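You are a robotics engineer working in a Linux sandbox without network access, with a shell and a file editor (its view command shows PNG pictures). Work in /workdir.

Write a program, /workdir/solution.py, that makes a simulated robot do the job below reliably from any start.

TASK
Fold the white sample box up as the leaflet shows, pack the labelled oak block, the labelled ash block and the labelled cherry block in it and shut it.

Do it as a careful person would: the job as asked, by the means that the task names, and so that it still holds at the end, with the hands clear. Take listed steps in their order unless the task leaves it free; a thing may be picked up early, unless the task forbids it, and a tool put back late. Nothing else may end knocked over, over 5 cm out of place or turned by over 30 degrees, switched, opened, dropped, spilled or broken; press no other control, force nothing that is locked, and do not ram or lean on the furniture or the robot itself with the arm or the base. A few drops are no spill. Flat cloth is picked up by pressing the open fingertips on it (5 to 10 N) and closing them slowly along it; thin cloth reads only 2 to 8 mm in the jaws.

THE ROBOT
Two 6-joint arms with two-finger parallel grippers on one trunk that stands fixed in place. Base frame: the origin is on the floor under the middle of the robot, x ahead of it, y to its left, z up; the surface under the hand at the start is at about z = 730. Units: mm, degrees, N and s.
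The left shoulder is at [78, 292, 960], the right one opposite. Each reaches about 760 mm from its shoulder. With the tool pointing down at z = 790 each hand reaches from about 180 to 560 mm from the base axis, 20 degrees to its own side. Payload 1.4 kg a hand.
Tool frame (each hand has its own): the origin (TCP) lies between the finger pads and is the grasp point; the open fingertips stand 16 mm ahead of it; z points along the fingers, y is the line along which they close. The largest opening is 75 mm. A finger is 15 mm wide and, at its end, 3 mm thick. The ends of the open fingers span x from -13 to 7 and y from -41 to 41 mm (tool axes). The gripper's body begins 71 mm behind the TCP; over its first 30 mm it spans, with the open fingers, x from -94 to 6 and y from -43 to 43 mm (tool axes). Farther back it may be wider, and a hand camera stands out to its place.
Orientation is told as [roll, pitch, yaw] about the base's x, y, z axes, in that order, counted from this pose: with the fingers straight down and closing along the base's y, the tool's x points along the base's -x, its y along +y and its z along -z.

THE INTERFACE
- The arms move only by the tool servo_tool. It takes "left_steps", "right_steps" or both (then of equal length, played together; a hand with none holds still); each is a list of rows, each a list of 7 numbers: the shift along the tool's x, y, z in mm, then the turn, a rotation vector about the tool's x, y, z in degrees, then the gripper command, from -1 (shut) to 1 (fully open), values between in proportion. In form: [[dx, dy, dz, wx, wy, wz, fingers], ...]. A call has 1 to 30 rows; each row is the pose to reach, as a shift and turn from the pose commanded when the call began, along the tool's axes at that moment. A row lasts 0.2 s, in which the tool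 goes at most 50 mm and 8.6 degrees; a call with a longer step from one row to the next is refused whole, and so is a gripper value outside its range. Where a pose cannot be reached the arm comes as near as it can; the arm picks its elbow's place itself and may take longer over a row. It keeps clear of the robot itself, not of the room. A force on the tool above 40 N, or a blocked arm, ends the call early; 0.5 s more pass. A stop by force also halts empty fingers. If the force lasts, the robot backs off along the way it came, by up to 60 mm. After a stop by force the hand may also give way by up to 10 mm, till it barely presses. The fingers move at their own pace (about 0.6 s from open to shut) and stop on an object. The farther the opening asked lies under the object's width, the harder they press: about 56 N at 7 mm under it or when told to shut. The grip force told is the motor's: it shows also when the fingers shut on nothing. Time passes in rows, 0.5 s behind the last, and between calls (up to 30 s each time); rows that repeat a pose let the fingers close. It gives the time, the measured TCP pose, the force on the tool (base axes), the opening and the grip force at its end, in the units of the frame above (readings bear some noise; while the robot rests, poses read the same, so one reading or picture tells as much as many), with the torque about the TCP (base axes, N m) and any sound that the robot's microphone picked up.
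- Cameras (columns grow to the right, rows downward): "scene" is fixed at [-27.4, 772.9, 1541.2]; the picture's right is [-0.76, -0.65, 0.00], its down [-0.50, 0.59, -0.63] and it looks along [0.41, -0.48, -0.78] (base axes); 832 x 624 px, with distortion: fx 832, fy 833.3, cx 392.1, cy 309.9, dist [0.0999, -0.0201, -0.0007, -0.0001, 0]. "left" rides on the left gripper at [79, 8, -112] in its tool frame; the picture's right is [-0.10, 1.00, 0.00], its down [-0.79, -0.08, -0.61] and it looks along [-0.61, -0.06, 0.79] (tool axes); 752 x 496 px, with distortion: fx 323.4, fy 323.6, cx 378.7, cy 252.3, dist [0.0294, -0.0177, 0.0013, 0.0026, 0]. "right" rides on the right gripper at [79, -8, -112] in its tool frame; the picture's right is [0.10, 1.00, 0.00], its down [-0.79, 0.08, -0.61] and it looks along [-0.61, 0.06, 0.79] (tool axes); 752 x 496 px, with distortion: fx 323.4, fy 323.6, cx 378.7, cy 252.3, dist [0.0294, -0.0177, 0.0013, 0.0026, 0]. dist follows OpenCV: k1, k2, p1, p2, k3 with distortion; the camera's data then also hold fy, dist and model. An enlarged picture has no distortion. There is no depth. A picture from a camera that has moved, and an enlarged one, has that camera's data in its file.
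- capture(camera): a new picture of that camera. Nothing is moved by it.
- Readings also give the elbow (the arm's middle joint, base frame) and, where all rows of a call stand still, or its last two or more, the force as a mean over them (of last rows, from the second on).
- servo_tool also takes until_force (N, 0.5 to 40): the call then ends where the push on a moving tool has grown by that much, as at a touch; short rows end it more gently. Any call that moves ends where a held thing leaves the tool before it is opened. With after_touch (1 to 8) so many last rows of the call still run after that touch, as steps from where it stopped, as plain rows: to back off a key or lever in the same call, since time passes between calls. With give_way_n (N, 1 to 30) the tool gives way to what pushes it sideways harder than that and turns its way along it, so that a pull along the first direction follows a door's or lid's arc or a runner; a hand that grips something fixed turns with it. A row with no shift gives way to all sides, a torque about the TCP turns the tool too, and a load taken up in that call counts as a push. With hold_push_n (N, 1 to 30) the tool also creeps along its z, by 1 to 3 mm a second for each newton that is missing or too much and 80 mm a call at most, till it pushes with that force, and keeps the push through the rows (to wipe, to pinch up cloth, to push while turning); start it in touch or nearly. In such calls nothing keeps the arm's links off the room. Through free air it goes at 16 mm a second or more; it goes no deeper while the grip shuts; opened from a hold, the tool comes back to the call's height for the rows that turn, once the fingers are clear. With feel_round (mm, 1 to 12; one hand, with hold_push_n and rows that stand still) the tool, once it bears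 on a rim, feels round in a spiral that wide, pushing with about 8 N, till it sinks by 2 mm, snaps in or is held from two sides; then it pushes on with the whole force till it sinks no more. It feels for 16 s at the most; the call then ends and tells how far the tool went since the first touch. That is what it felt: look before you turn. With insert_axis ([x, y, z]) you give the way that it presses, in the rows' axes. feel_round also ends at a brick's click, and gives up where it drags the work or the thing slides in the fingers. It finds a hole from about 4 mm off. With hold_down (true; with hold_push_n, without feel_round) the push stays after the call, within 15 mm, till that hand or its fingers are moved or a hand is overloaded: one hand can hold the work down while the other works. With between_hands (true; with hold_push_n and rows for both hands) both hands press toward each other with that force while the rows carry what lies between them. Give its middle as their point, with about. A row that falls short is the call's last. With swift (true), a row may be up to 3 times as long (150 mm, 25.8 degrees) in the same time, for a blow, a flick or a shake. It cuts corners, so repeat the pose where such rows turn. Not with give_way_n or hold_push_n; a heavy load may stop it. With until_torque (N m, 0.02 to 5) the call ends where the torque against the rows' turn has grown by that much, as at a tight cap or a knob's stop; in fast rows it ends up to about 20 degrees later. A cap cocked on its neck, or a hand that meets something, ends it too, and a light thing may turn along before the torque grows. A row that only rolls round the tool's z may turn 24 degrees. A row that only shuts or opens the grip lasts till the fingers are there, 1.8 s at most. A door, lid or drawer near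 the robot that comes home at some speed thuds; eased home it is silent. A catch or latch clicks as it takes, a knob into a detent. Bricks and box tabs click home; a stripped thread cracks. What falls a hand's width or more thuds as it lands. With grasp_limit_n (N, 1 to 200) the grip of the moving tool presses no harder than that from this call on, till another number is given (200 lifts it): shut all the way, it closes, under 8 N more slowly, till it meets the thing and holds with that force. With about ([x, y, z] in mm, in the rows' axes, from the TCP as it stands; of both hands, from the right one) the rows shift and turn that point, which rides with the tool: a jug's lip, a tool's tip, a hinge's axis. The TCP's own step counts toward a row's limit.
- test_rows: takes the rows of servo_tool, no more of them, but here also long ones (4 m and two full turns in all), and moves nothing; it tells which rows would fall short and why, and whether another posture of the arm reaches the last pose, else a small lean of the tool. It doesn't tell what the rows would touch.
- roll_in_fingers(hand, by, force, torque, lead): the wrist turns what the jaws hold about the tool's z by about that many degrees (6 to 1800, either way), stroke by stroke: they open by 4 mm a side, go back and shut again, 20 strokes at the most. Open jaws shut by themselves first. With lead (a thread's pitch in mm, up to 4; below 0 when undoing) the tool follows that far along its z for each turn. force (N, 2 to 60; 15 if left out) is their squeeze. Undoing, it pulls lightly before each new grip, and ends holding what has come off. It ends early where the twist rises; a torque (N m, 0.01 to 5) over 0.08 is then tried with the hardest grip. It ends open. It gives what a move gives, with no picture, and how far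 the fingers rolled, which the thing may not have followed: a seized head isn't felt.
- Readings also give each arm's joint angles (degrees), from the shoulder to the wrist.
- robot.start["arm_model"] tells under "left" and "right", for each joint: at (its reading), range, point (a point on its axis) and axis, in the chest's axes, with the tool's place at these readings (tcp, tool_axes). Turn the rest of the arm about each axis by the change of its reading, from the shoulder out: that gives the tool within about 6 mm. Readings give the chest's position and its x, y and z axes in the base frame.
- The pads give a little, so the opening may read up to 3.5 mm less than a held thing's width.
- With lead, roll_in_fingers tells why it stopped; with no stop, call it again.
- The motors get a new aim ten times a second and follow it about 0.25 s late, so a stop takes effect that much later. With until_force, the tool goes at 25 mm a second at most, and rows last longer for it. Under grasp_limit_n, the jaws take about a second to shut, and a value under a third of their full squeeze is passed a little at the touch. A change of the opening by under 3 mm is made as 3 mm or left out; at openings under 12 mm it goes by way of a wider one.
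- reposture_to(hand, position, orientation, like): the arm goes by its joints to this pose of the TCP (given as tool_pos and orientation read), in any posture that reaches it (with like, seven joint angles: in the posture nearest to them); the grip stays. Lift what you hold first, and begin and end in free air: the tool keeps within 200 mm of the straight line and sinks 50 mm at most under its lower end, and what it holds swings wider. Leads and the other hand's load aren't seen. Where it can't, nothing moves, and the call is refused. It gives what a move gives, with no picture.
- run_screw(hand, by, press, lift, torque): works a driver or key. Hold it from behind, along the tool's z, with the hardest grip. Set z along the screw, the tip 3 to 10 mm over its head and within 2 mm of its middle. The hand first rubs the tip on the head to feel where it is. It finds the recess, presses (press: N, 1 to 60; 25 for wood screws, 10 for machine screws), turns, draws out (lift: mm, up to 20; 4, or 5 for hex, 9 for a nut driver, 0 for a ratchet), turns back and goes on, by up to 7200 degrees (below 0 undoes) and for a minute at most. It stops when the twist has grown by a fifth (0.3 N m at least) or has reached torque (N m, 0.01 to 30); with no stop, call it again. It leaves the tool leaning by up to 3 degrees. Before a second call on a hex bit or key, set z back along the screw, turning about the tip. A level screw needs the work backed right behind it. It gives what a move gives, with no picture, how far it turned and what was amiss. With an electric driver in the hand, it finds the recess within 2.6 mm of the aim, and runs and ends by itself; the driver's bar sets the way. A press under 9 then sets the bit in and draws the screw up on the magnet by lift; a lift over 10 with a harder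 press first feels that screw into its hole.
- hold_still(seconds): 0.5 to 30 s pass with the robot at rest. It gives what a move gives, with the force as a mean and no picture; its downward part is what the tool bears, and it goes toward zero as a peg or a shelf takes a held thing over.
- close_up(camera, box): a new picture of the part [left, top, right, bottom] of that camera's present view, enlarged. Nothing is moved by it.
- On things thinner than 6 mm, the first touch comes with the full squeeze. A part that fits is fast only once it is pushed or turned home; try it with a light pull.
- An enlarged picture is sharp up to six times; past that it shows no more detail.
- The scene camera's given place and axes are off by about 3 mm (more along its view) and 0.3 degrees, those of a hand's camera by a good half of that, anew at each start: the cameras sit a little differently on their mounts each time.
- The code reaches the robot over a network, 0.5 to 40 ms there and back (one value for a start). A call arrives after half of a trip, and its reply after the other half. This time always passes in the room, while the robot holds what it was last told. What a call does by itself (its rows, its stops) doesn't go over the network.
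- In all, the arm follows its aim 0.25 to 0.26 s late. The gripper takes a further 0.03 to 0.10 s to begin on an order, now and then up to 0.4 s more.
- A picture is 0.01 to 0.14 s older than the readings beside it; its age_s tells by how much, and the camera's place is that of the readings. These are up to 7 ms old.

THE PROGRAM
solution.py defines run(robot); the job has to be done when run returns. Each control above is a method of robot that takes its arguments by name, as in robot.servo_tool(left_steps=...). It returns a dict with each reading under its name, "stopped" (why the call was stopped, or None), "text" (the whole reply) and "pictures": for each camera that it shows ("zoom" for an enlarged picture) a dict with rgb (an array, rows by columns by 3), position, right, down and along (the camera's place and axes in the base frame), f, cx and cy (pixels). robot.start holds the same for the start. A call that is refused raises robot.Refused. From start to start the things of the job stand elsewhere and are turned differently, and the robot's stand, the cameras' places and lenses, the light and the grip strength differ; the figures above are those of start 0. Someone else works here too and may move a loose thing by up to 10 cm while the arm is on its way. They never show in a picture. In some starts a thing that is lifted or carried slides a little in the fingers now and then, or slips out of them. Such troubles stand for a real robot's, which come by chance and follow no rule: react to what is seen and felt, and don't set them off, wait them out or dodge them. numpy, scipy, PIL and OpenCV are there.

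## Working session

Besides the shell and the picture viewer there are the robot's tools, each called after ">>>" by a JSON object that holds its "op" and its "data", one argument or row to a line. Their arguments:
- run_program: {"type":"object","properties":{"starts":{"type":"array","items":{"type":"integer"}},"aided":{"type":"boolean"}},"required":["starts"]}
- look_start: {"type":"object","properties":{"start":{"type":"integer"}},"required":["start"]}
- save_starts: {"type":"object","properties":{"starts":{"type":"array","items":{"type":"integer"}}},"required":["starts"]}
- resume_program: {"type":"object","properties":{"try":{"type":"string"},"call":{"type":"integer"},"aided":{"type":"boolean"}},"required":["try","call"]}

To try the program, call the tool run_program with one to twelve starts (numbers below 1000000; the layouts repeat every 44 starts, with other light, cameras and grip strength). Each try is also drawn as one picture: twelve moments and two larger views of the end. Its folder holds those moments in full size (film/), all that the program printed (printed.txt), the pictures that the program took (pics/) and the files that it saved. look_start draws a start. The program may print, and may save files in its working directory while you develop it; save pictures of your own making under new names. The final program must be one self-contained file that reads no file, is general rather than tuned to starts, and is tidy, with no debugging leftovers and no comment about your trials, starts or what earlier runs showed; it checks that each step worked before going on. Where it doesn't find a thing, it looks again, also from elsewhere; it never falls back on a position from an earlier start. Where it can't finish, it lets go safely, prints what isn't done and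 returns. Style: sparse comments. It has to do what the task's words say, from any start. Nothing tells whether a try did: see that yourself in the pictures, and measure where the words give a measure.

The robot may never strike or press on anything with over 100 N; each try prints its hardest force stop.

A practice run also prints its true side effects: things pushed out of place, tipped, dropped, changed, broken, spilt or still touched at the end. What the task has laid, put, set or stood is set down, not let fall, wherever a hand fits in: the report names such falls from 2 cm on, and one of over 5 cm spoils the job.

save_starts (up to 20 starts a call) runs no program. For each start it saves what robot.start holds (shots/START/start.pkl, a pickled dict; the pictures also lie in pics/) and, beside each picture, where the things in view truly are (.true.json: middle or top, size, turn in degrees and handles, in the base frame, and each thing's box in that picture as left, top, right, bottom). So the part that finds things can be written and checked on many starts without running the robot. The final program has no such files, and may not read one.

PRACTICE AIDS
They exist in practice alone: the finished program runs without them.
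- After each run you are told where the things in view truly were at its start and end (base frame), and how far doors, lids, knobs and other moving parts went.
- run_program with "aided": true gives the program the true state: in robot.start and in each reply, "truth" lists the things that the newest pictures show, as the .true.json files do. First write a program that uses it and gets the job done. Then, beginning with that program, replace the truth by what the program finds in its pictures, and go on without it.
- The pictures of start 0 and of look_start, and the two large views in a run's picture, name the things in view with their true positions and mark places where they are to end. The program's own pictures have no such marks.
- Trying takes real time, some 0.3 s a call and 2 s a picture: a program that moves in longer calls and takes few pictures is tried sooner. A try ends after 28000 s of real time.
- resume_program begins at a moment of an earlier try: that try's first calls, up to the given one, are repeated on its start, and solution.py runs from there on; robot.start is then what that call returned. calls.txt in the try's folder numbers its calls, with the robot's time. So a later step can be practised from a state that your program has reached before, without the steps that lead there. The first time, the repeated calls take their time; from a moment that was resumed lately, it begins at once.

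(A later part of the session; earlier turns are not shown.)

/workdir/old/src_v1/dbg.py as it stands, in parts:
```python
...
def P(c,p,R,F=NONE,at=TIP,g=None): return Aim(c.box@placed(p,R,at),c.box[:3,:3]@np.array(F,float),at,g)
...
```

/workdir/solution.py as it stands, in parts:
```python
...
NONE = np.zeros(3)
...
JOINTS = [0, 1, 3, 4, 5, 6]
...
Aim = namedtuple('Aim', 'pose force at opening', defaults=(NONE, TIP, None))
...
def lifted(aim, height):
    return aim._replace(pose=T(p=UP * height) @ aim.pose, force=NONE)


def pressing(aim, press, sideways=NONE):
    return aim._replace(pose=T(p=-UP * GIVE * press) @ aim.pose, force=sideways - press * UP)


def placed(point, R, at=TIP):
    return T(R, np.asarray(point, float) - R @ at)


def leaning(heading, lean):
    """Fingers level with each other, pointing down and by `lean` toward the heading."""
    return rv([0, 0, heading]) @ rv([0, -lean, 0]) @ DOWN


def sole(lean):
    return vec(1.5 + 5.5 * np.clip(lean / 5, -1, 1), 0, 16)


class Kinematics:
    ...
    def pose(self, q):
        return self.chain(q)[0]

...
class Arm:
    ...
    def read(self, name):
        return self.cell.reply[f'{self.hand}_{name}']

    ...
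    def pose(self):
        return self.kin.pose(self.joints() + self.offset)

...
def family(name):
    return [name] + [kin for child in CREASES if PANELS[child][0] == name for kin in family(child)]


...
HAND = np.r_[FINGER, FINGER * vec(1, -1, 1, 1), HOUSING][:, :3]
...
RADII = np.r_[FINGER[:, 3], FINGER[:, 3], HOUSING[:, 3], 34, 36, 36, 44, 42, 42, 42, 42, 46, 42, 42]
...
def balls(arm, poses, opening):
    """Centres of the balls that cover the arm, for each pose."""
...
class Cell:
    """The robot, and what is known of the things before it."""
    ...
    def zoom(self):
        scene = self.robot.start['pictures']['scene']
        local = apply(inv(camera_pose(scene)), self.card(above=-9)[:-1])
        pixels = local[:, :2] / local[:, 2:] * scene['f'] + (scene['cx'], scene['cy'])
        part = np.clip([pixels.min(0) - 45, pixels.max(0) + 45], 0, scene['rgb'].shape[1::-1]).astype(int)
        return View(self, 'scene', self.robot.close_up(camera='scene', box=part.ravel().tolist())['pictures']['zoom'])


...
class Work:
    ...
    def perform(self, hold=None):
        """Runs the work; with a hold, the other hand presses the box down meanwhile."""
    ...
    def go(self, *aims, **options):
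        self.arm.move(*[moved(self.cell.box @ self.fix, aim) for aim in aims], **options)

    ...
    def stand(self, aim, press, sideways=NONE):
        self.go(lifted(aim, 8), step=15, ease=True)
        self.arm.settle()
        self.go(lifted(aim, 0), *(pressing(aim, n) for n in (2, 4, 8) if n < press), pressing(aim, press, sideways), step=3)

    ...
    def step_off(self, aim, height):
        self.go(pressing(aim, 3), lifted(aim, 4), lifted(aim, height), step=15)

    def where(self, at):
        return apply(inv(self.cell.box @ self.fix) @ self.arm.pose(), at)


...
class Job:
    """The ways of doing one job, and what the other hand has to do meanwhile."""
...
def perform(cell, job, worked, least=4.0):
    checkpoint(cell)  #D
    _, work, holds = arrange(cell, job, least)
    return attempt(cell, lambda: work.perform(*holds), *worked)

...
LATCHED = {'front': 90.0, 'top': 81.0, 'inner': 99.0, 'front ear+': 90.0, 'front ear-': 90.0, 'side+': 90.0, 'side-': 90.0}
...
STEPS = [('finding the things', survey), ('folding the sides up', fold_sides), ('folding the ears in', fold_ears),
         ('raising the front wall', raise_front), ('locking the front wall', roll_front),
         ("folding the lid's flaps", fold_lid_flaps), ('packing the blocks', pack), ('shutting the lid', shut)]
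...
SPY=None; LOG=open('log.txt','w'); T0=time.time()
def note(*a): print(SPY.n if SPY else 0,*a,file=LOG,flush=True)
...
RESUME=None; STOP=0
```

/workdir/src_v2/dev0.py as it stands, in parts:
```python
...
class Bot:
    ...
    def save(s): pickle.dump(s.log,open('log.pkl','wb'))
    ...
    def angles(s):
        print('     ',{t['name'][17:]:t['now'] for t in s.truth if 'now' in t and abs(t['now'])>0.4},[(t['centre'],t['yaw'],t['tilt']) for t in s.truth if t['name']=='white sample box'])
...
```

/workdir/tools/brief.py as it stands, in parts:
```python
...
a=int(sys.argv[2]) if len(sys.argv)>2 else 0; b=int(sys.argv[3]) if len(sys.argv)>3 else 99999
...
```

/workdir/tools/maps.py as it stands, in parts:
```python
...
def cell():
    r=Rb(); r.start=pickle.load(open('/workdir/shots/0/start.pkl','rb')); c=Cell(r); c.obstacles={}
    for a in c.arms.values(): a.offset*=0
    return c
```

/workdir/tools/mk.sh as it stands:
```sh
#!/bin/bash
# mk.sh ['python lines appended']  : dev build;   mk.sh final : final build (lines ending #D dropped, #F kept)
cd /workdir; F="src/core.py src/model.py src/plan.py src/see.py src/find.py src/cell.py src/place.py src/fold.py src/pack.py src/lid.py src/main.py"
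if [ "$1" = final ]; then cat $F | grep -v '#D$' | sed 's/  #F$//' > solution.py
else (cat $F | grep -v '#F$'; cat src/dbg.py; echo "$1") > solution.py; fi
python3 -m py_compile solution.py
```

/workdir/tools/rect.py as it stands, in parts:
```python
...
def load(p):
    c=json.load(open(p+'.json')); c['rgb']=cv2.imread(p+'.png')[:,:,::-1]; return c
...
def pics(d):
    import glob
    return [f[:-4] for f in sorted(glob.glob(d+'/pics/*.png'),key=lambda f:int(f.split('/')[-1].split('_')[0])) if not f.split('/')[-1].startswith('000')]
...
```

```bash
cd /workdir; sed -n '/^640 DO/,/^734 DO/p' runs/074_start1/log.txt | cut -c1-150 | (head -9; echo ...; tail -n 9); grep -A8 ' DO Raise' runs/074_start1/log.txt | cut -c1-150 | head -12; sed -n '/^40[0-9]/p' runs/074_start12/calls.txt | cut -c1-150 | tail -n 3; python3 - <<'E'
import pickle,numpy as np
np.set_printoptions(suppress=True,linewidth=170,precision=1)
L=pickle.load(open('/workdir/runs/074_start12/log.pkl','rb'))
for d in L[390:]:
    if 'right_tool_pos' in d: print(d['n'],d['kind'][:6],'R',d['right_tool_pos'],d['right_orientation'],d['right_force'],'L',d['left_tool_pos'],d['left_force'],d.get('stopped'))
E
```

```text
640 DO Roll front right [-15.0, 1.0, 10.0, 8.0] score 23 hold [ 0. 65.] [ 0.  0. -1.] -18.0 at [396. 150.   0.]
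645   glance p174 [-0.7 -1.9  0.1] sup 79 0.94
663    rolled g 46.9 0.0 [19.7 18.3] [-27.2  17.8] p175 front=88 top=84 inner=62 fe-=89 side-=89 fe+=89 side+=89
665    hard g 8.4 49.6 [0.1 9. ] [-8.3  9. ] 
667    down g 9.1 10.7 [1.8 3.6] [-7.3  3.6] 
668    down g 9.2 10.3 [ 2.2 -1.3] [-7.  -1.3] 
669    down g 9.2 10.6 [ 2.9 -3.3] [-6.3 -3.4] 
671    hard g 8.5 49.8 [0.8 7.4] [-7.7  7.4] 
673    down g 9.1 9.7 [ 2.4 -0.8] [-6.7 -0.9] 
...
423 DO Raise front right [-15.0, 1.0, 10.0, 14.0] score 21 hold [-25.  50.] [ 0.  0. -1.] -14.0 at [406. 198.   2.]
428   glance p122 [-0.6 -2.  -0.1] sup 71 0.87
436    touch -1.8
437    edge g 31.5 1.9 [95.9  1.3] [65.3  8.8] 
439    up g 31.0 0.2 [32.6 78.9] [ 3.3 88.9] p123 
442    grasp g 0.0 38.1 [ 8.4 50.3] [ 8.4 50.3] p124 
442 TROUBLE the front wall is not in the jaws
443    peek p125 
455 check p128 t779 sup 644 0.94 err [  1.7 -11.7  -1.4] front~-2.0+-1.5 inner~3.7+-6.7 |  
--
478 DO Raise front right [-15.0, 1.0, 10.0, 14.0] score 18 hold [-25.  50.] [ 0.  0. -1.] -14.0 at [406. 197.   2.]
483   glance p136 [ 0.5 -2.8 -0.4] sup 68 0.95
407 694.0 s reposture_to
408 696.8 s servo_tool
409 696.8 s close_up
391 servo_ R [278.5, 125.3, 957.7] [18.6, -21.9, -19.2] [0.1, 0.1, 2.6] L [574.4, 209.9, 819.4] [-9.7, 2.9, -0.7] None
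392 servo_ R [278.4, 125.2, 957.6] [18.6, -21.9, -19.2] [0.0, 0.2, 2.1] L [574.5, 209.9, 819.4] [-8.9, 2.4, -0.4] None
393 servo_ R [278.4, 125.2, 957.6] [18.6, -21.9, -19.2] [-0.7, -0.3, 0.8] L [574.5, 209.8, 819.4] [-9.1, 2.5, -1.0] None
394 servo_ R [278.4, 125.2, 957.5] [18.6, -21.9, -19.2] [-0.1, -0.3, 1.0] L [574.5, 209.8, 819.4] [-9.3, 2.9, -0.6] None
395 servo_ R [278.4, 125.0, 957.2] [18.6, -21.9, -19.2] [-0.2, 0.4, 1.7] L [573.4, 210.0, 804.2] [-7.4, 2.1, 1.1] None
396 servo_ R [278.4, 125.0, 957.0] [18.6, -21.9, -19.2] [0.3, -0.7, 1.0] L [574.5, 209.6, 773.9] [0.3, 0.4, 1.0] None
397 servo_ R [278.4, 124.9, 956.8] [18.5, -21.9, -19.2] [-0.7, 0.2, 0.6] L [574.2, 209.6, 770.2] [7.6, -2.5, 2.4] None
398 servo_ R [278.4, 124.7, 956.1] [18.4, -21.9, -19.2] [-0.4, -0.2, 1.1] L [535.2, 163.4, 771.6] [2.8, -1.0, -1.2] None
399 servo_ R [278.4, 124.7, 956.0] [18.4, -21.8, -19.2] [-0.3, -0.8, 1.8] L [535.2, 163.4, 771.7] [3.2, -0.5, -1.3] None
401 servo_ R [278.4, 124.6, 955.8] [18.4, -21.8, -19.2] [-0.6, 0.1, 1.8] L [530.6, 194.2, 769.4] [-3.1, 1.6, -1.2] None
402 servo_ R [278.4, 124.5, 955.6] [18.4, -21.8, -19.2] [-0.6, -0.4, 1.7] L [532.2, 194.2, 819.2] [-8.0, 1.7, -0.7] None
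403 servo_ R [242.6, 145.4, 1020.8] [24.5, -18.9, -17.3] [1.3, 0.3, -3.9] L [532.5, 193.6, 819.2] [-3.9, 1.1, -0.8] None
404 servo_ R [240.5, 146.3, 1024.1] [25.0, -18.9, -17.1] [0.1, -1.1, -3.1] L [492.4, 173.2, 925.3] [5.3, -0.8, -0.4] None
405 repost R [240.5, 146.3, 1024.3] [25.1, -18.9, -17.1] [-0.4, -0.7, -2.7] L [493.0, 174.7, 923.3] [1.3, -0.5, 1.7] None
406 servo_ R [240.2, 146.5, 1024.6] [25.1, -18.9, -17.1] [0.3, -1.4, -3.3] L [333.4, 373.3, 1045.3] [5.1, 0.2, 3.0] None
407 repost R [406.3, -22.0, 788.9] [4.5, 3.4, -53.4] [2.7, 1.0, 1.6] L [333.6, 373.0, 1045.2] [2.8, 0.0, 3.2] None
408 servo_ R [335.5, -375.0, 1033.0] [1.4, -19.3, -17.5] [7.8, 0.3, 3.3] L [333.3, 373.5, 1045.1] [3.2, 0.5, 3.4] None
```

```bash
cd /workdir; python3 - <<'E'
import pickle,numpy as np
np.set_printoptions(suppress=True,linewidth=170,precision=1)
L=pickle.load(open('/workdir/runs/074_start12/log.pkl','rb'))
for d in L[384:391]+L[407:408]:
    if 'right_tool_pos' in d: print(d['n'],d['kind'][:6],d['time'],'R',d['right_tool_pos'],d['arms']['right']['sent'][:3,3],'L',d['left_tool_pos'],d['arms']['left']['sent'][:3,3],[k for k in d if not k.startswith(('left','right','chest'))][:-7])
print(L[388]['right_joint angles'],L[388]['left_joint angles'],L[388]['left_elbow'],L[388]['right_elbow'])
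E
grep -rh "short by" runs/0[3-6]*/printed.txt 2>/dev/null | cut -c1-330 | sort | uniq | head -3; sed -n '/^640 DO/,/^734 DO/p' runs/074_start1/log.txt | cut -c1-150 | tail -n 4;  sed -n '/^478 DO/,/^555/p' runs/074_start1/log.txt | grep -e up -e grasp -e bent -e check -e DO -e edge| cut -c1-150
```

```text
386 servo_ 662.5 R [251.0, 137.2, 981.5] [252.2 142.  976.2] L [574.2, 210.2, 819.3] [572.2 209.9 815.1] ['stopped', 'time', 'truth']
387 servo_ 663.3 R [278.0, 125.4, 957.9] [392.3 -19.6 774.1] L [574.4, 210.0, 819.4] [572.2 209.9 815.1] ['stopped', 'time', 'truth']
388 hold_s 664.3 R [278.2, 125.2, 958.0] [392.3 -19.6 774.1] L [574.4, 210.0, 819.4] [572.2 209.9 815.1] ['stopped', 'time', 'truth']
391 servo_ 665.2 R [278.5, 125.3, 957.7] [389.5 -16.1 757.2] L [574.4, 209.9, 819.4] [572.2 209.9 815.1] ['stopped', 'time', 'truth']
408 servo_ 696.8 R [335.5, -375.0, 1033.0] [ 330.4 -377.1 1034.3] L [333.3, 373.5, 1045.1] [ 332.9  375.4 1045.9] ['stopped', 'time', 'truth']
  !! 124 None {'left hand out of reach, approached as far as the arm can': "row 7 (row 7: the arm would meet the robot's body; short by 5.0 mm and 1.0 degrees)"}
  !! 125 None {'left hand out of reach, approached as far as the arm can': "row 8 (row 8: the arm would meet the robot's body; short by 34.0 mm and 7.0 degrees)"}
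  !! 226 None {'left hand out of reach, approached as far as the arm can': "row 10 (row 10: the arm would meet the robot's body; short by 16.0 mm and 1.0 degrees)"}
725    end g 9.1 10.2 [3.  6.7] [-6.1  6.6] p176 front=90 top=76 inner=105 box(395, 159, 1, 1)
734 check p179 t1256 sup 606 0.90 err [  0.1 -11.2  -0.8] front~89.9+-0.8 inner~134.0+-10.0 |  BAD inner:134/179 fe+:80/90 fe-:83/90
734 -- ck
734 DO Roll front right [-15.0, 1.0, 10.0, 0.0] score 18 hold [ 0. 65.] [ 0.  0. -1.] -18.0 at [395. 148.   0.]
478 DO Raise front right [-15.0, 1.0, 10.0, 14.0] score 18 hold [-25.  50.] [ 0.  0. -1.] -14.0 at [406. 197.   2.]
483   glance p136 [ 0.5 -2.8 -0.4] sup 68 0.95
492    edge g 30.4 2.2 [95.2  1.6] [65.7  9. ] 
494    up g 30.0 0.0 [34.9 76.9] [ 6.4 86.2] p137 
497    grasp g 0.0 38.5 [ 9.7 48.6] [ 9.7 48.6] p138 
510 check p142 t862 sup 646 0.93 err [  1.5 -11.   -1.4] front~-0.9+-1.3 inner~5.5+-6.5 |  
510 DO Raise front right [-15.0, 1.0, 10.0, 14.0] score 15 hold [-25.  50.] [ 0.  0. -1.] -14.0 at [406. 197.   2.]
515   glance p144 [-0.4 -2.1 -0.4] sup 72 0.89
523    edge g 30.5 2.8 [95.3  0.6] [65.7  8.1] 
525    up g 30.3 1.4 [61.  72.7] [31.4 79.6] p145 front=36 top=12 inner=15 fe+=71 side+=79 box(405, 209, 3, 0)
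528    grasp g 2.5 49.8 [28.4 37.5] [26.2 38.7] p146 front=49 top=10 inner=4 fe+=74 side+=74
530    bent g 2.4 50.0 [32.1 36. ] [29.7 36.1] p147 front=46 top=39 fe+=72
539 check p150 t904 sup 648 0.90 err [  1.8 -11.5  -1.2] front~23.8+-0.8 inner~23.3+-6.1 | front=24 top=18 fe+=69 
539 DO Wall side+ left [0.0, -1.0, 0.0] score 27 at [407. 198.   2.]
543   glance p152 [ 0.4  1.3 -0.4] sup 74 0.97
555 check p155 t926 sup 524 0.93 err [  1.7 -10.6  -1.1] side+~82.8+-0.5 | front=10 side+=84 box(400, 209, 3, 0) Traceback (most recent call last):
  File "<stdin>", line 6, in <module>
KeyError: 'right_joint angles'
```

```bash
cd /workdir; python3 - <<'E'
from PIL import Image
import glob
fs=sorted(glob.glob('runs/074_start1/pics/*.png')); print(len(fs),fs[123],fs[-8:])
def get(n): return [f for f in fs if int(f.split('/')[-1].split('_')[0])==n][0]
ims=[Image.open(get(n)).convert('RGB') for n in (123,175,176,177)]
W=Image.new('RGB',(1200,792))
for i,im in enumerate(ims): W.paste(im.resize((600,396)),(600*(i%2),396*(i//2)))
W.save('view/a.png')
E
```

```text
197 runs/074_start1/pics/466_right.png ['runs/074_start1/pics/875_right.png', 'runs/074_start1/pics/876_scene.png', 'runs/074_start1/pics/889_right.png', 'runs/074_start1/pics/953_right.png', 'runs/074_start1/pics/960_left.png', 'runs/074_start1/pics/961_right.png', 'runs/074_start1/pics/962_zoom.png', 'runs/074_start1/pics/965_zoom.png']Traceback (most recent call last):
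  File "<stdin>", line 5, in <module>
  File "<stdin>", line 4, in get
IndexError: list index out of range
```

View /workdir/view/a.png

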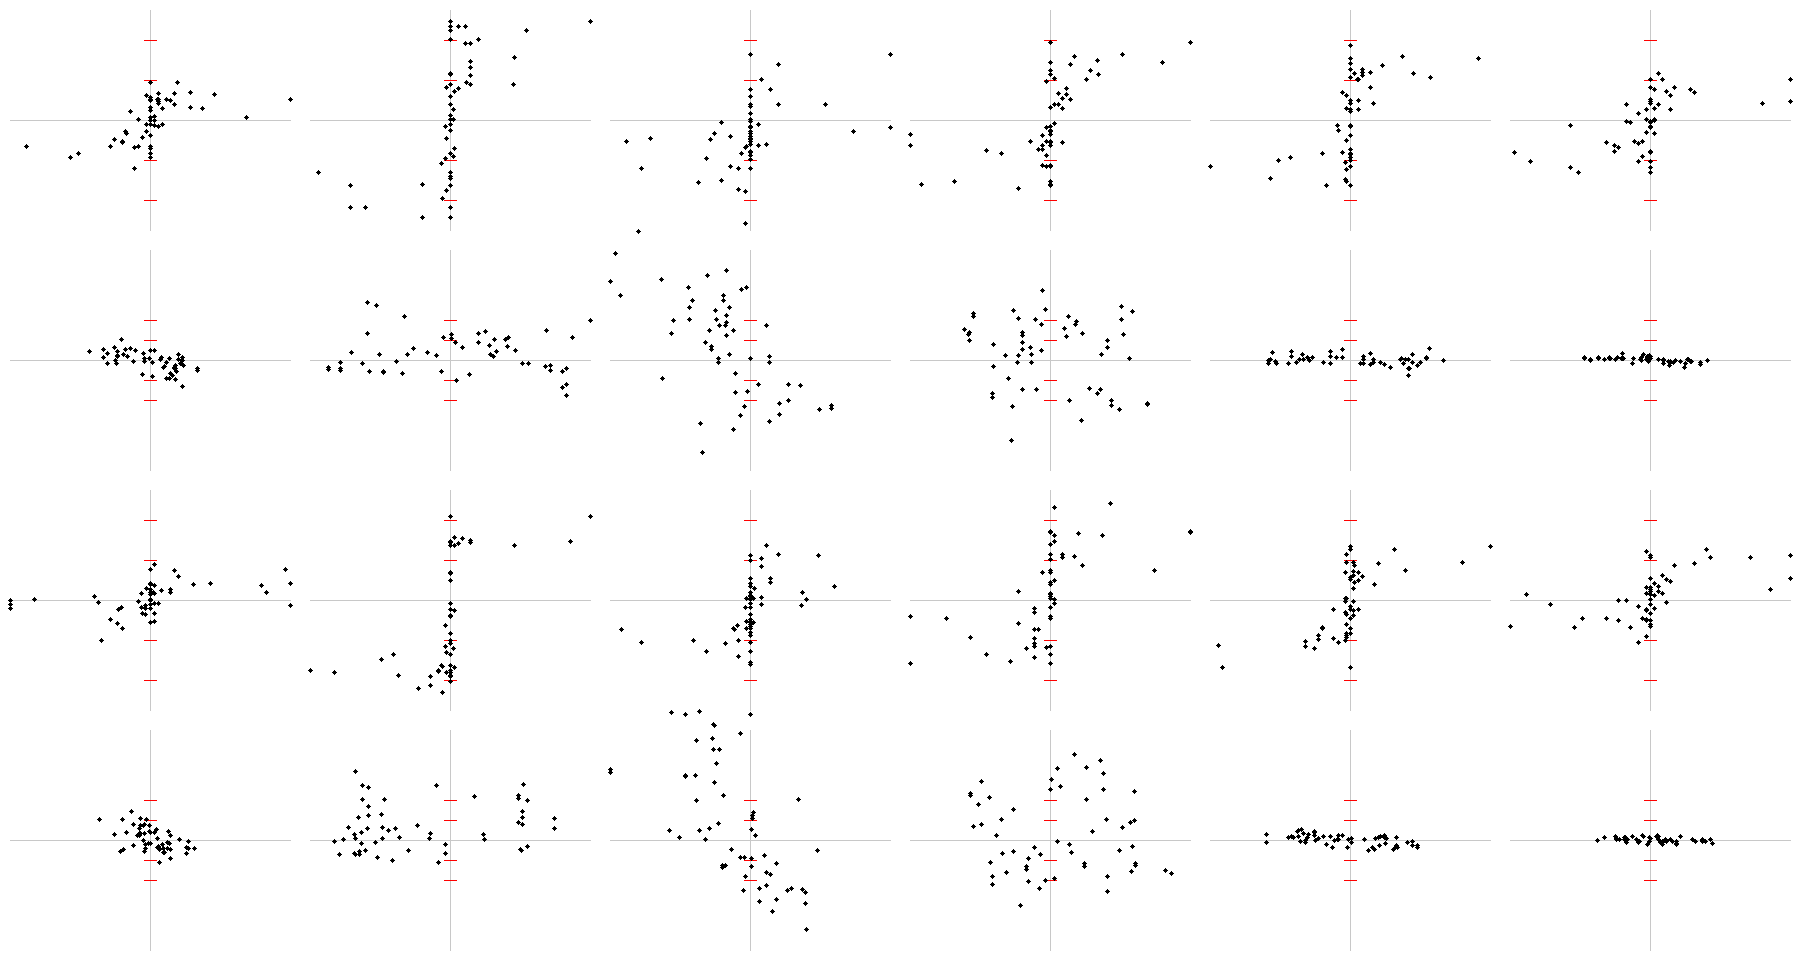

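```bash
cd /workdir; python3 - <<'E'
import pickle,numpy as np
np.set_printoptions(suppress=True,linewidth=170,precision=1)
L=pickle.load(open('/workdir/runs/074_start12/log.pkl','rb'))
for d in L[385:392]+L[403:408]:
    print(d['n'],d['kind'],d.get('time'),{k:v for k,v in d.items() if ' hand' in k or 'reach' in k},d.get('right_tool_pos'),d['arms']['right']['sent'][:3,3])
print(L[386]['right_joint angles'],L[386]['left_joint angles'],L[386]['arms']['right']['q'])
E
grep -n -e '^38[5-9]' -e '^39[01]' runs/074_start12/calls.txt | tr '\n' ';'
cat > tools/pics.py <<'E'
# montage of the n-th pictures of a run: python3 tools/pics.py run_start n n ...  -> view/a.png
import sys,glob
from PIL import Image
fs=sorted((f for f in glob.glob(f'/workdir/runs/{sys.argv[1]}/pics/*.png') if not f.split('/')[-1].startswith('000')),key=lambda f:int(f.split('/')[-1].split('_')[0]))
ns=[int(n) for n in sys.argv[2:]]; w,h=(640,424) if len(ns)>1 else (900,600); W=Image.new('RGB',(w*min(2,len(ns)),h*((len(ns)+1)//2)))
for i,n in enumerate(ns): im=Image.open(fs[n-1]).convert('RGB'); k=min(w/im.width,h/im.height); W.paste(im.resize((int(im.width*k),int(im.height*k))),(w*(i%2),h*(i//2)))
W.save('/workdir/view/a.png')
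E
python3 tools/pics.py 074_start1 176 177 178 179
```

```text
386 servo_tool  662.5 {} [251.0, 137.2, 981.5] [252.2 142.  976.2]
387 servo_tool  663.3 {'right hand out of reach, approached as far as the arm can': 'row 1 (row 1: the arm would meet the other arm; short by 6.0 mm and 1.0 degrees)'} [278.0, 125.4, 957.9] [392.3 -19.6 774.1]
388 hold_still  664.3 {} [278.2, 125.2, 958.0] [392.3 -19.6 774.1]
389 capture left None {} None [392.3 -19.6 774.1]
390 capture scene None {} None [392.3 -19.6 774.1]
391 servo_tool  665.2 {'right hand out of reach, approached as far as the arm can': 'row 1 (row 1: the arm would meet the other arm; short by 8.0 mm and 0.0 degrees)'} [278.5, 125.3, 957.7] [389.5 -16.1 757.2]
392 servo_tool  666.0 {'right hand out of reach, approached as far as the arm can': 'row 1 (row 1: the arm would meet the other arm; short by 5.0 mm and 1.0 degrees)'} [278.4, 125.2, 957.6] [391.2 -22.7 751.3]
404 servo_tool  689.6 {'left hand out of reach, approached as far as the arm can': 'row 6 (row 6: the arm would meet the other arm; short by 18.0 mm and 1.0 degrees)'} [240.5, 146.3, 1024.1] [399.5 -20.8 786.1]
405 reposture_to  690.3 {} [240.5, 146.3, 1024.3] [399.5 -20.8 786.1]
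406 servo_tool  692.9 {} [240.2, 146.5, 1024.6] [399.5 -20.8 786.1]
407 reposture_to  694.0 {} [406.3, -22.0, 788.9] [399.5 -20.8 786.1]
408 servo_tool  696.8 {} [335.5, -375.0, 1033.0] [ 330.4 -377.1 1034.3]
[64.3, 27.7, 0.0, 77.1, 53.1, 108.3, 76.2] [15.1, 65.4, 0.0, 40.9, 72.8, 91.3, -96.0] [33.5 45.3 88.2 43.4 87.5 83.5]
385:385 657.4 s close_up;386:386 662.5 s servo_tool;387:387 663.3 s servo_tool;388:388 664.3 s hold_still;389:389 664.3 s capture;390:390 664.3 s capture;391:391 665.2 s servo_tool;
```

View /workdir/view/a.png

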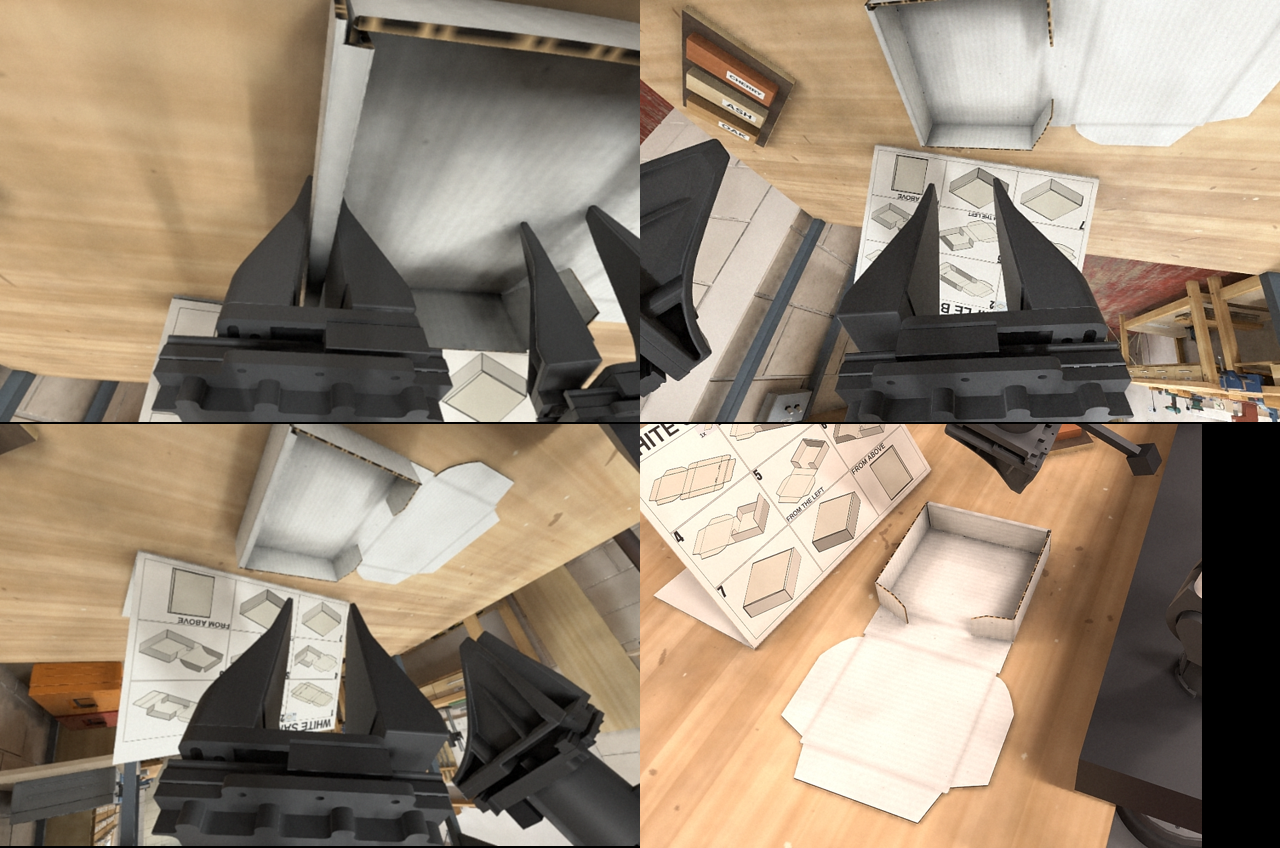

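```bash
cd /workdir
grep -c click runs/074_start1/log.txt; python3 tools/brief.py 074_start1 360 430 | cut -c1-250; grep -A7 'DO FrontP' runs/074_start1/log.txt | grep -e top -e shut | cut -c1-120
cat > /tmp/t.py <<'E'
import pickle,os; os.chdir('/tmp'); exec(open('/workdir/solution.py').read())
ck=pickle.load(open('/workdir/runs/074_start12/ck.pkl','rb')); L=pickle.load(open('/workdir/runs/074_start12/log.pkl','rb'))
class R: start=ck['start']
c=Cell(R); l,r=c.arms.values()
for n in (385,386,403):
    d=L[n]; P={h:a.kin.pose(np.array(d[h+'_joint angles'])[JOINTS]) for h,a in c.arms.items()}
    A,B=balls(l,P['left'][None],40.)[0],balls(r,P['right'][None],30.)[0]; D=cdist(A,B)-RADII[:,None]-RADII; i,j=np.unravel_index(D.argmin(),D.shape); print(n,D.min().round(),i,j,A[i],B[j],len(HAND))
E
python3 /tmp/t.py
cat > exp/e41.py <<'E'
class Ridge(Work):
    def __init__(self, cell, arm, u, heading, lean):
        super().__init__(cell, arm, u, heading, lean)
        self.hold = Aim(placed((u, -82.5, 51), leaning(heading, lean), sole(lean)), NONE, sole(lean), 40.0); self.cost = abs(lean) / 4 + abs(u) / 20
    def outline(self): return [lifted(self.hold, 30), pressing(self.hold, 22)]
    def run(self):
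        self.stand(self.hold, 4)
        for n in (6, 10, 14, 18, 22, 26):
            self.go(pressing(self.hold, n), hold=3); self.cell.zoom(); note('press', n, self.where(self.hold.at), SPY.ang['front'], SPY.ang['top'], SPY.ang['inner'], self.cell.heard)
        self.step_off(self.hold, 40)
def trial(cell):
    cell.angles.update(LATCHED); cell.heard = ''
    perform(cell, Job(cell, [Ridge(cell, a, 0, h, l) for a in cell.arms.values() for h in (90, -90) for l in (0, -15, 15)], family('front') + ['front ear+', 'front ear-']), ['front'])
    note('rest', SPY.ang['top'], SPY.ang['inner'])
STEPS[4] = ('trial', trial); STOP = 5; RESUME = ('074_start1', 734)
E
tools/mk.sh "$(cat exp/e41.py)"
```

```text
0
grasp 2.3 34; over 2.3 33.6 front=1 side-=89 be-=144; > be-~82 side-~83 
376 carry left side+ (0, 1, 0) 27 1 wall 2.1 49.8; > side+~82 side-~83 
396 Ear fe- L [-1,24] s13 at [409 199 1] grasp 2.2 49.5; over 2.4 30.5 fe-=144 side-=88; > fe-~81 side-~83 
423 == raising the front wall t736 cpu49 wall800 
423 Raise front R [-15,1,10,14] s21 at [406 198 2]
466    shut g 51.4 11.9 [44.5 -0.8] [-6.8  1.4] 
470    top g 45.6 11.3 [37.7 17.2] [-4.9  0.9] p131 top=7 inner=18 box(404, 207, 3, 0)
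478 check p134 t820 sup 630 0.94 err [  1.5 -10.8  -1.4] inner~5.9+-6.4 | top=0 inner=4 
385 43.0 43 7 [ 311.1  232.2 1069.9] [ 286.6  133.1 1061.9] 35
386 45.0 43 35 [ 311.1  232.2 1069.9] [ 273.1  142.7 1148.4] 35
403 44.0 43 25 [ 271.8  240.8 1132.5] [ 252.7  132.3 1112.1] 35
```

>>> {"op": "resume_program", "data": {
  "try": "074_start1",
  "call": 734,
  "aided": true
}}

```text
start 1: the program ran to its end; ended at 1299 s after 30 calls; force stops 0; side effects: none; picture: runs/075_start1/film.png
truly, at the start (base frame, mm): white sample box middle [307.0, 78.0, 731.0], turned -8.0 degrees; labelled oak block middle [484.0, -327.0, 751.0], turned 38.0 degrees; white sample box inside top [307.0, 80.0, 733.0], turned -8.0 degrees; labelled ash block middle [434.0, -264.0, 751.0], turned 38.0 degrees; labelled cherry block middle [385.0, -201.0, 751.0], turned 38.0 degrees; white sample box front wall middle [292.0, -31.0, 731.0], turned to -0.0 degrees (shut 90.0, open 0.0); white sample box wall top middle [288.0, -58.0, 731.0], turned to -0.0 degrees (shut 90.0, open 0.0); white sample box inner wall middle [284.0, -85.0, 731.0], turned to 0.0 degrees (shut 90.0, open 0.0); white sample box left front ear middle [172.0, -16.0, 731.0], turned to -0.0 degrees (shut 90.0, open 0.0); white sample box left side middle [187.0, 95.0, 731.0], turned to 0.0 degrees (shut 90.0, open 0.0); white sample box right front ear middle [411.0, -49.0, 731.0], turned to -0.0 degrees (shut 90.0, open 0.0); white sample box right side middle [426.0, 62.0, 731.0], turned to 0.0 degrees (shut 90.0, open 0.0); white sample box back wall middle [322.0, 188.0, 731.0], turned to -0.0 degrees (shut 90.0, open 0.0); white sample box left back ear middle [202.0, 204.0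, 731.0], turned to 0.0 degrees (shut 90.0, open 0.0); order board middle [434.0, -264.0, 736.0], turned 38.0 degrees; white sample box right back ear middle [441.0, 171.0, 731.0], turned to 0.0 degrees (shut 90.0, open 0.0)
truly, at the end (base frame, mm): white sample box middle [395.0, 159.0, 732.0], turned 1.0 degrees; labelled oak block middle [484.0, -327.0, 751.0], turned 38.0 degrees; white sample box inside top [395.0, 160.0, 733.0], turned 1.0 degrees; labelled ash block middle [434.0, -264.0, 751.0], turned 38.0 degrees; labelled cherry block middle [385.0, -201.0, 751.0], turned 38.0 degrees; white sample box left back ear middle [323.0, 245.0, 756.0], turned to 79.8 degrees (shut 90.0, open 0.0); white sample box lid middle [391.0, 375.0, 732.0], turned to -0.1 degrees (shut 90.0, open 0.0); white sample box left lid wing middle [280.0, 376.0, 732.0], turned to 1.2 degrees (shut 90.0, open 0.0); white sample box lid flap middle [389.0, 476.0, 732.0], turned to 0.0 degrees (shut 90.0, open 0.0); white sample box back wall middle [392.0, 269.0, 732.0], turned to 0.0 degrees (shut 90.0, open 0.0); white sample box right back ear middle [465.0, 253.0, 756.0], turned to 67.8 degrees (shut 90.0, open 0.0); order board middle [434.0, -264.0, 736.0], turned 38.0 degrees; white sample box right lid wing middle [501.0, 380.0, 732.0], turned to 0.4 degrees (shut 90.0, open 0.0); white sample box left side middle [298.0, 157.0, 756.0], turned to 89.2 degrees (shut 90.0, open 0.0); white sample box right side middle [491.0, 160.0, 756.0], turned to 89.2 degrees (shut 90.0, open 0.0); white sample box wall top middle [396.0, 75.0, 780.0], turned to 90.1 degrees (shut 90.0, open 0.0)
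truly, parts that move: white sample box front wall turns from 90 (shut) to 0 (open) degrees: -0 at the start, -3.2 to 93.1 on the way, 89.4 at the end; white sample box wall top turns from 90 (shut) to 0 (open) degrees: -0 at the start, -2 to 90.1 on the way, 90.1 at the end; white sample box inner wall turns from 90 (shut) to 0 (open) degrees: 0 at the start, -0.1 to 110.7 on the way, 89.1 at the end; white sample box left front ear turns from 90 (shut) to 0 (open) degrees: -0 at the start, -9 to 143.6 on the way, 89.6 at the end; white sample box left side turns from 90 (shut) to 0 (open) degrees: 0 at the start, 0 to 140.4 on the way, 89.2 at the end; white sample box right front ear turns from 90 (shut) to 0 (open) degrees: -0 at the start, -13.6 to 123.3 on the way, 89.6 at the end; white sample box right side turns from 90 (shut) to 0 (open) degrees: 0 at the start, 0 to 142.6 on the way, 89.2 at the end; white sample box back wall turns from 90 (shut) to 0 (open) degrees: -0 at the start, -2.1 to 3.4 on the way, 0 at the end
The box is folded, packed and shut.
```

```bash
cd /workdir; grep -e press -e '!!' -e rest -e DO runs/075_start1/log.txt | cut -c1-130
```

```text
734 DO Ridge  left [0.0, -90.0, 0.0] score 27 at [395. 148.   0.]
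742   !!  click, click
744 press 6 [ -1.  -82.7  55.6] 89.5 80.6 98.5 click, click
746 press 10 [ -0.9 -83.2  55.5] 89.5 80.6 98.5 click, click
748 press 14 [ -1.8 -83.4  55.2] 89.6 81.3 97.8 click, click
750 press 18 [ -1.7 -83.5  54.4] 89.6 84.9 94.3 click, click
752 press 22 [ -2.2 -82.1  52.7] 89.9 89.9 89.2 click, click
754 press 26 [ -4.5 -81.5  50. ] 89.7 90.1 89.1 click, click
761 rest 90.1 89.1
```

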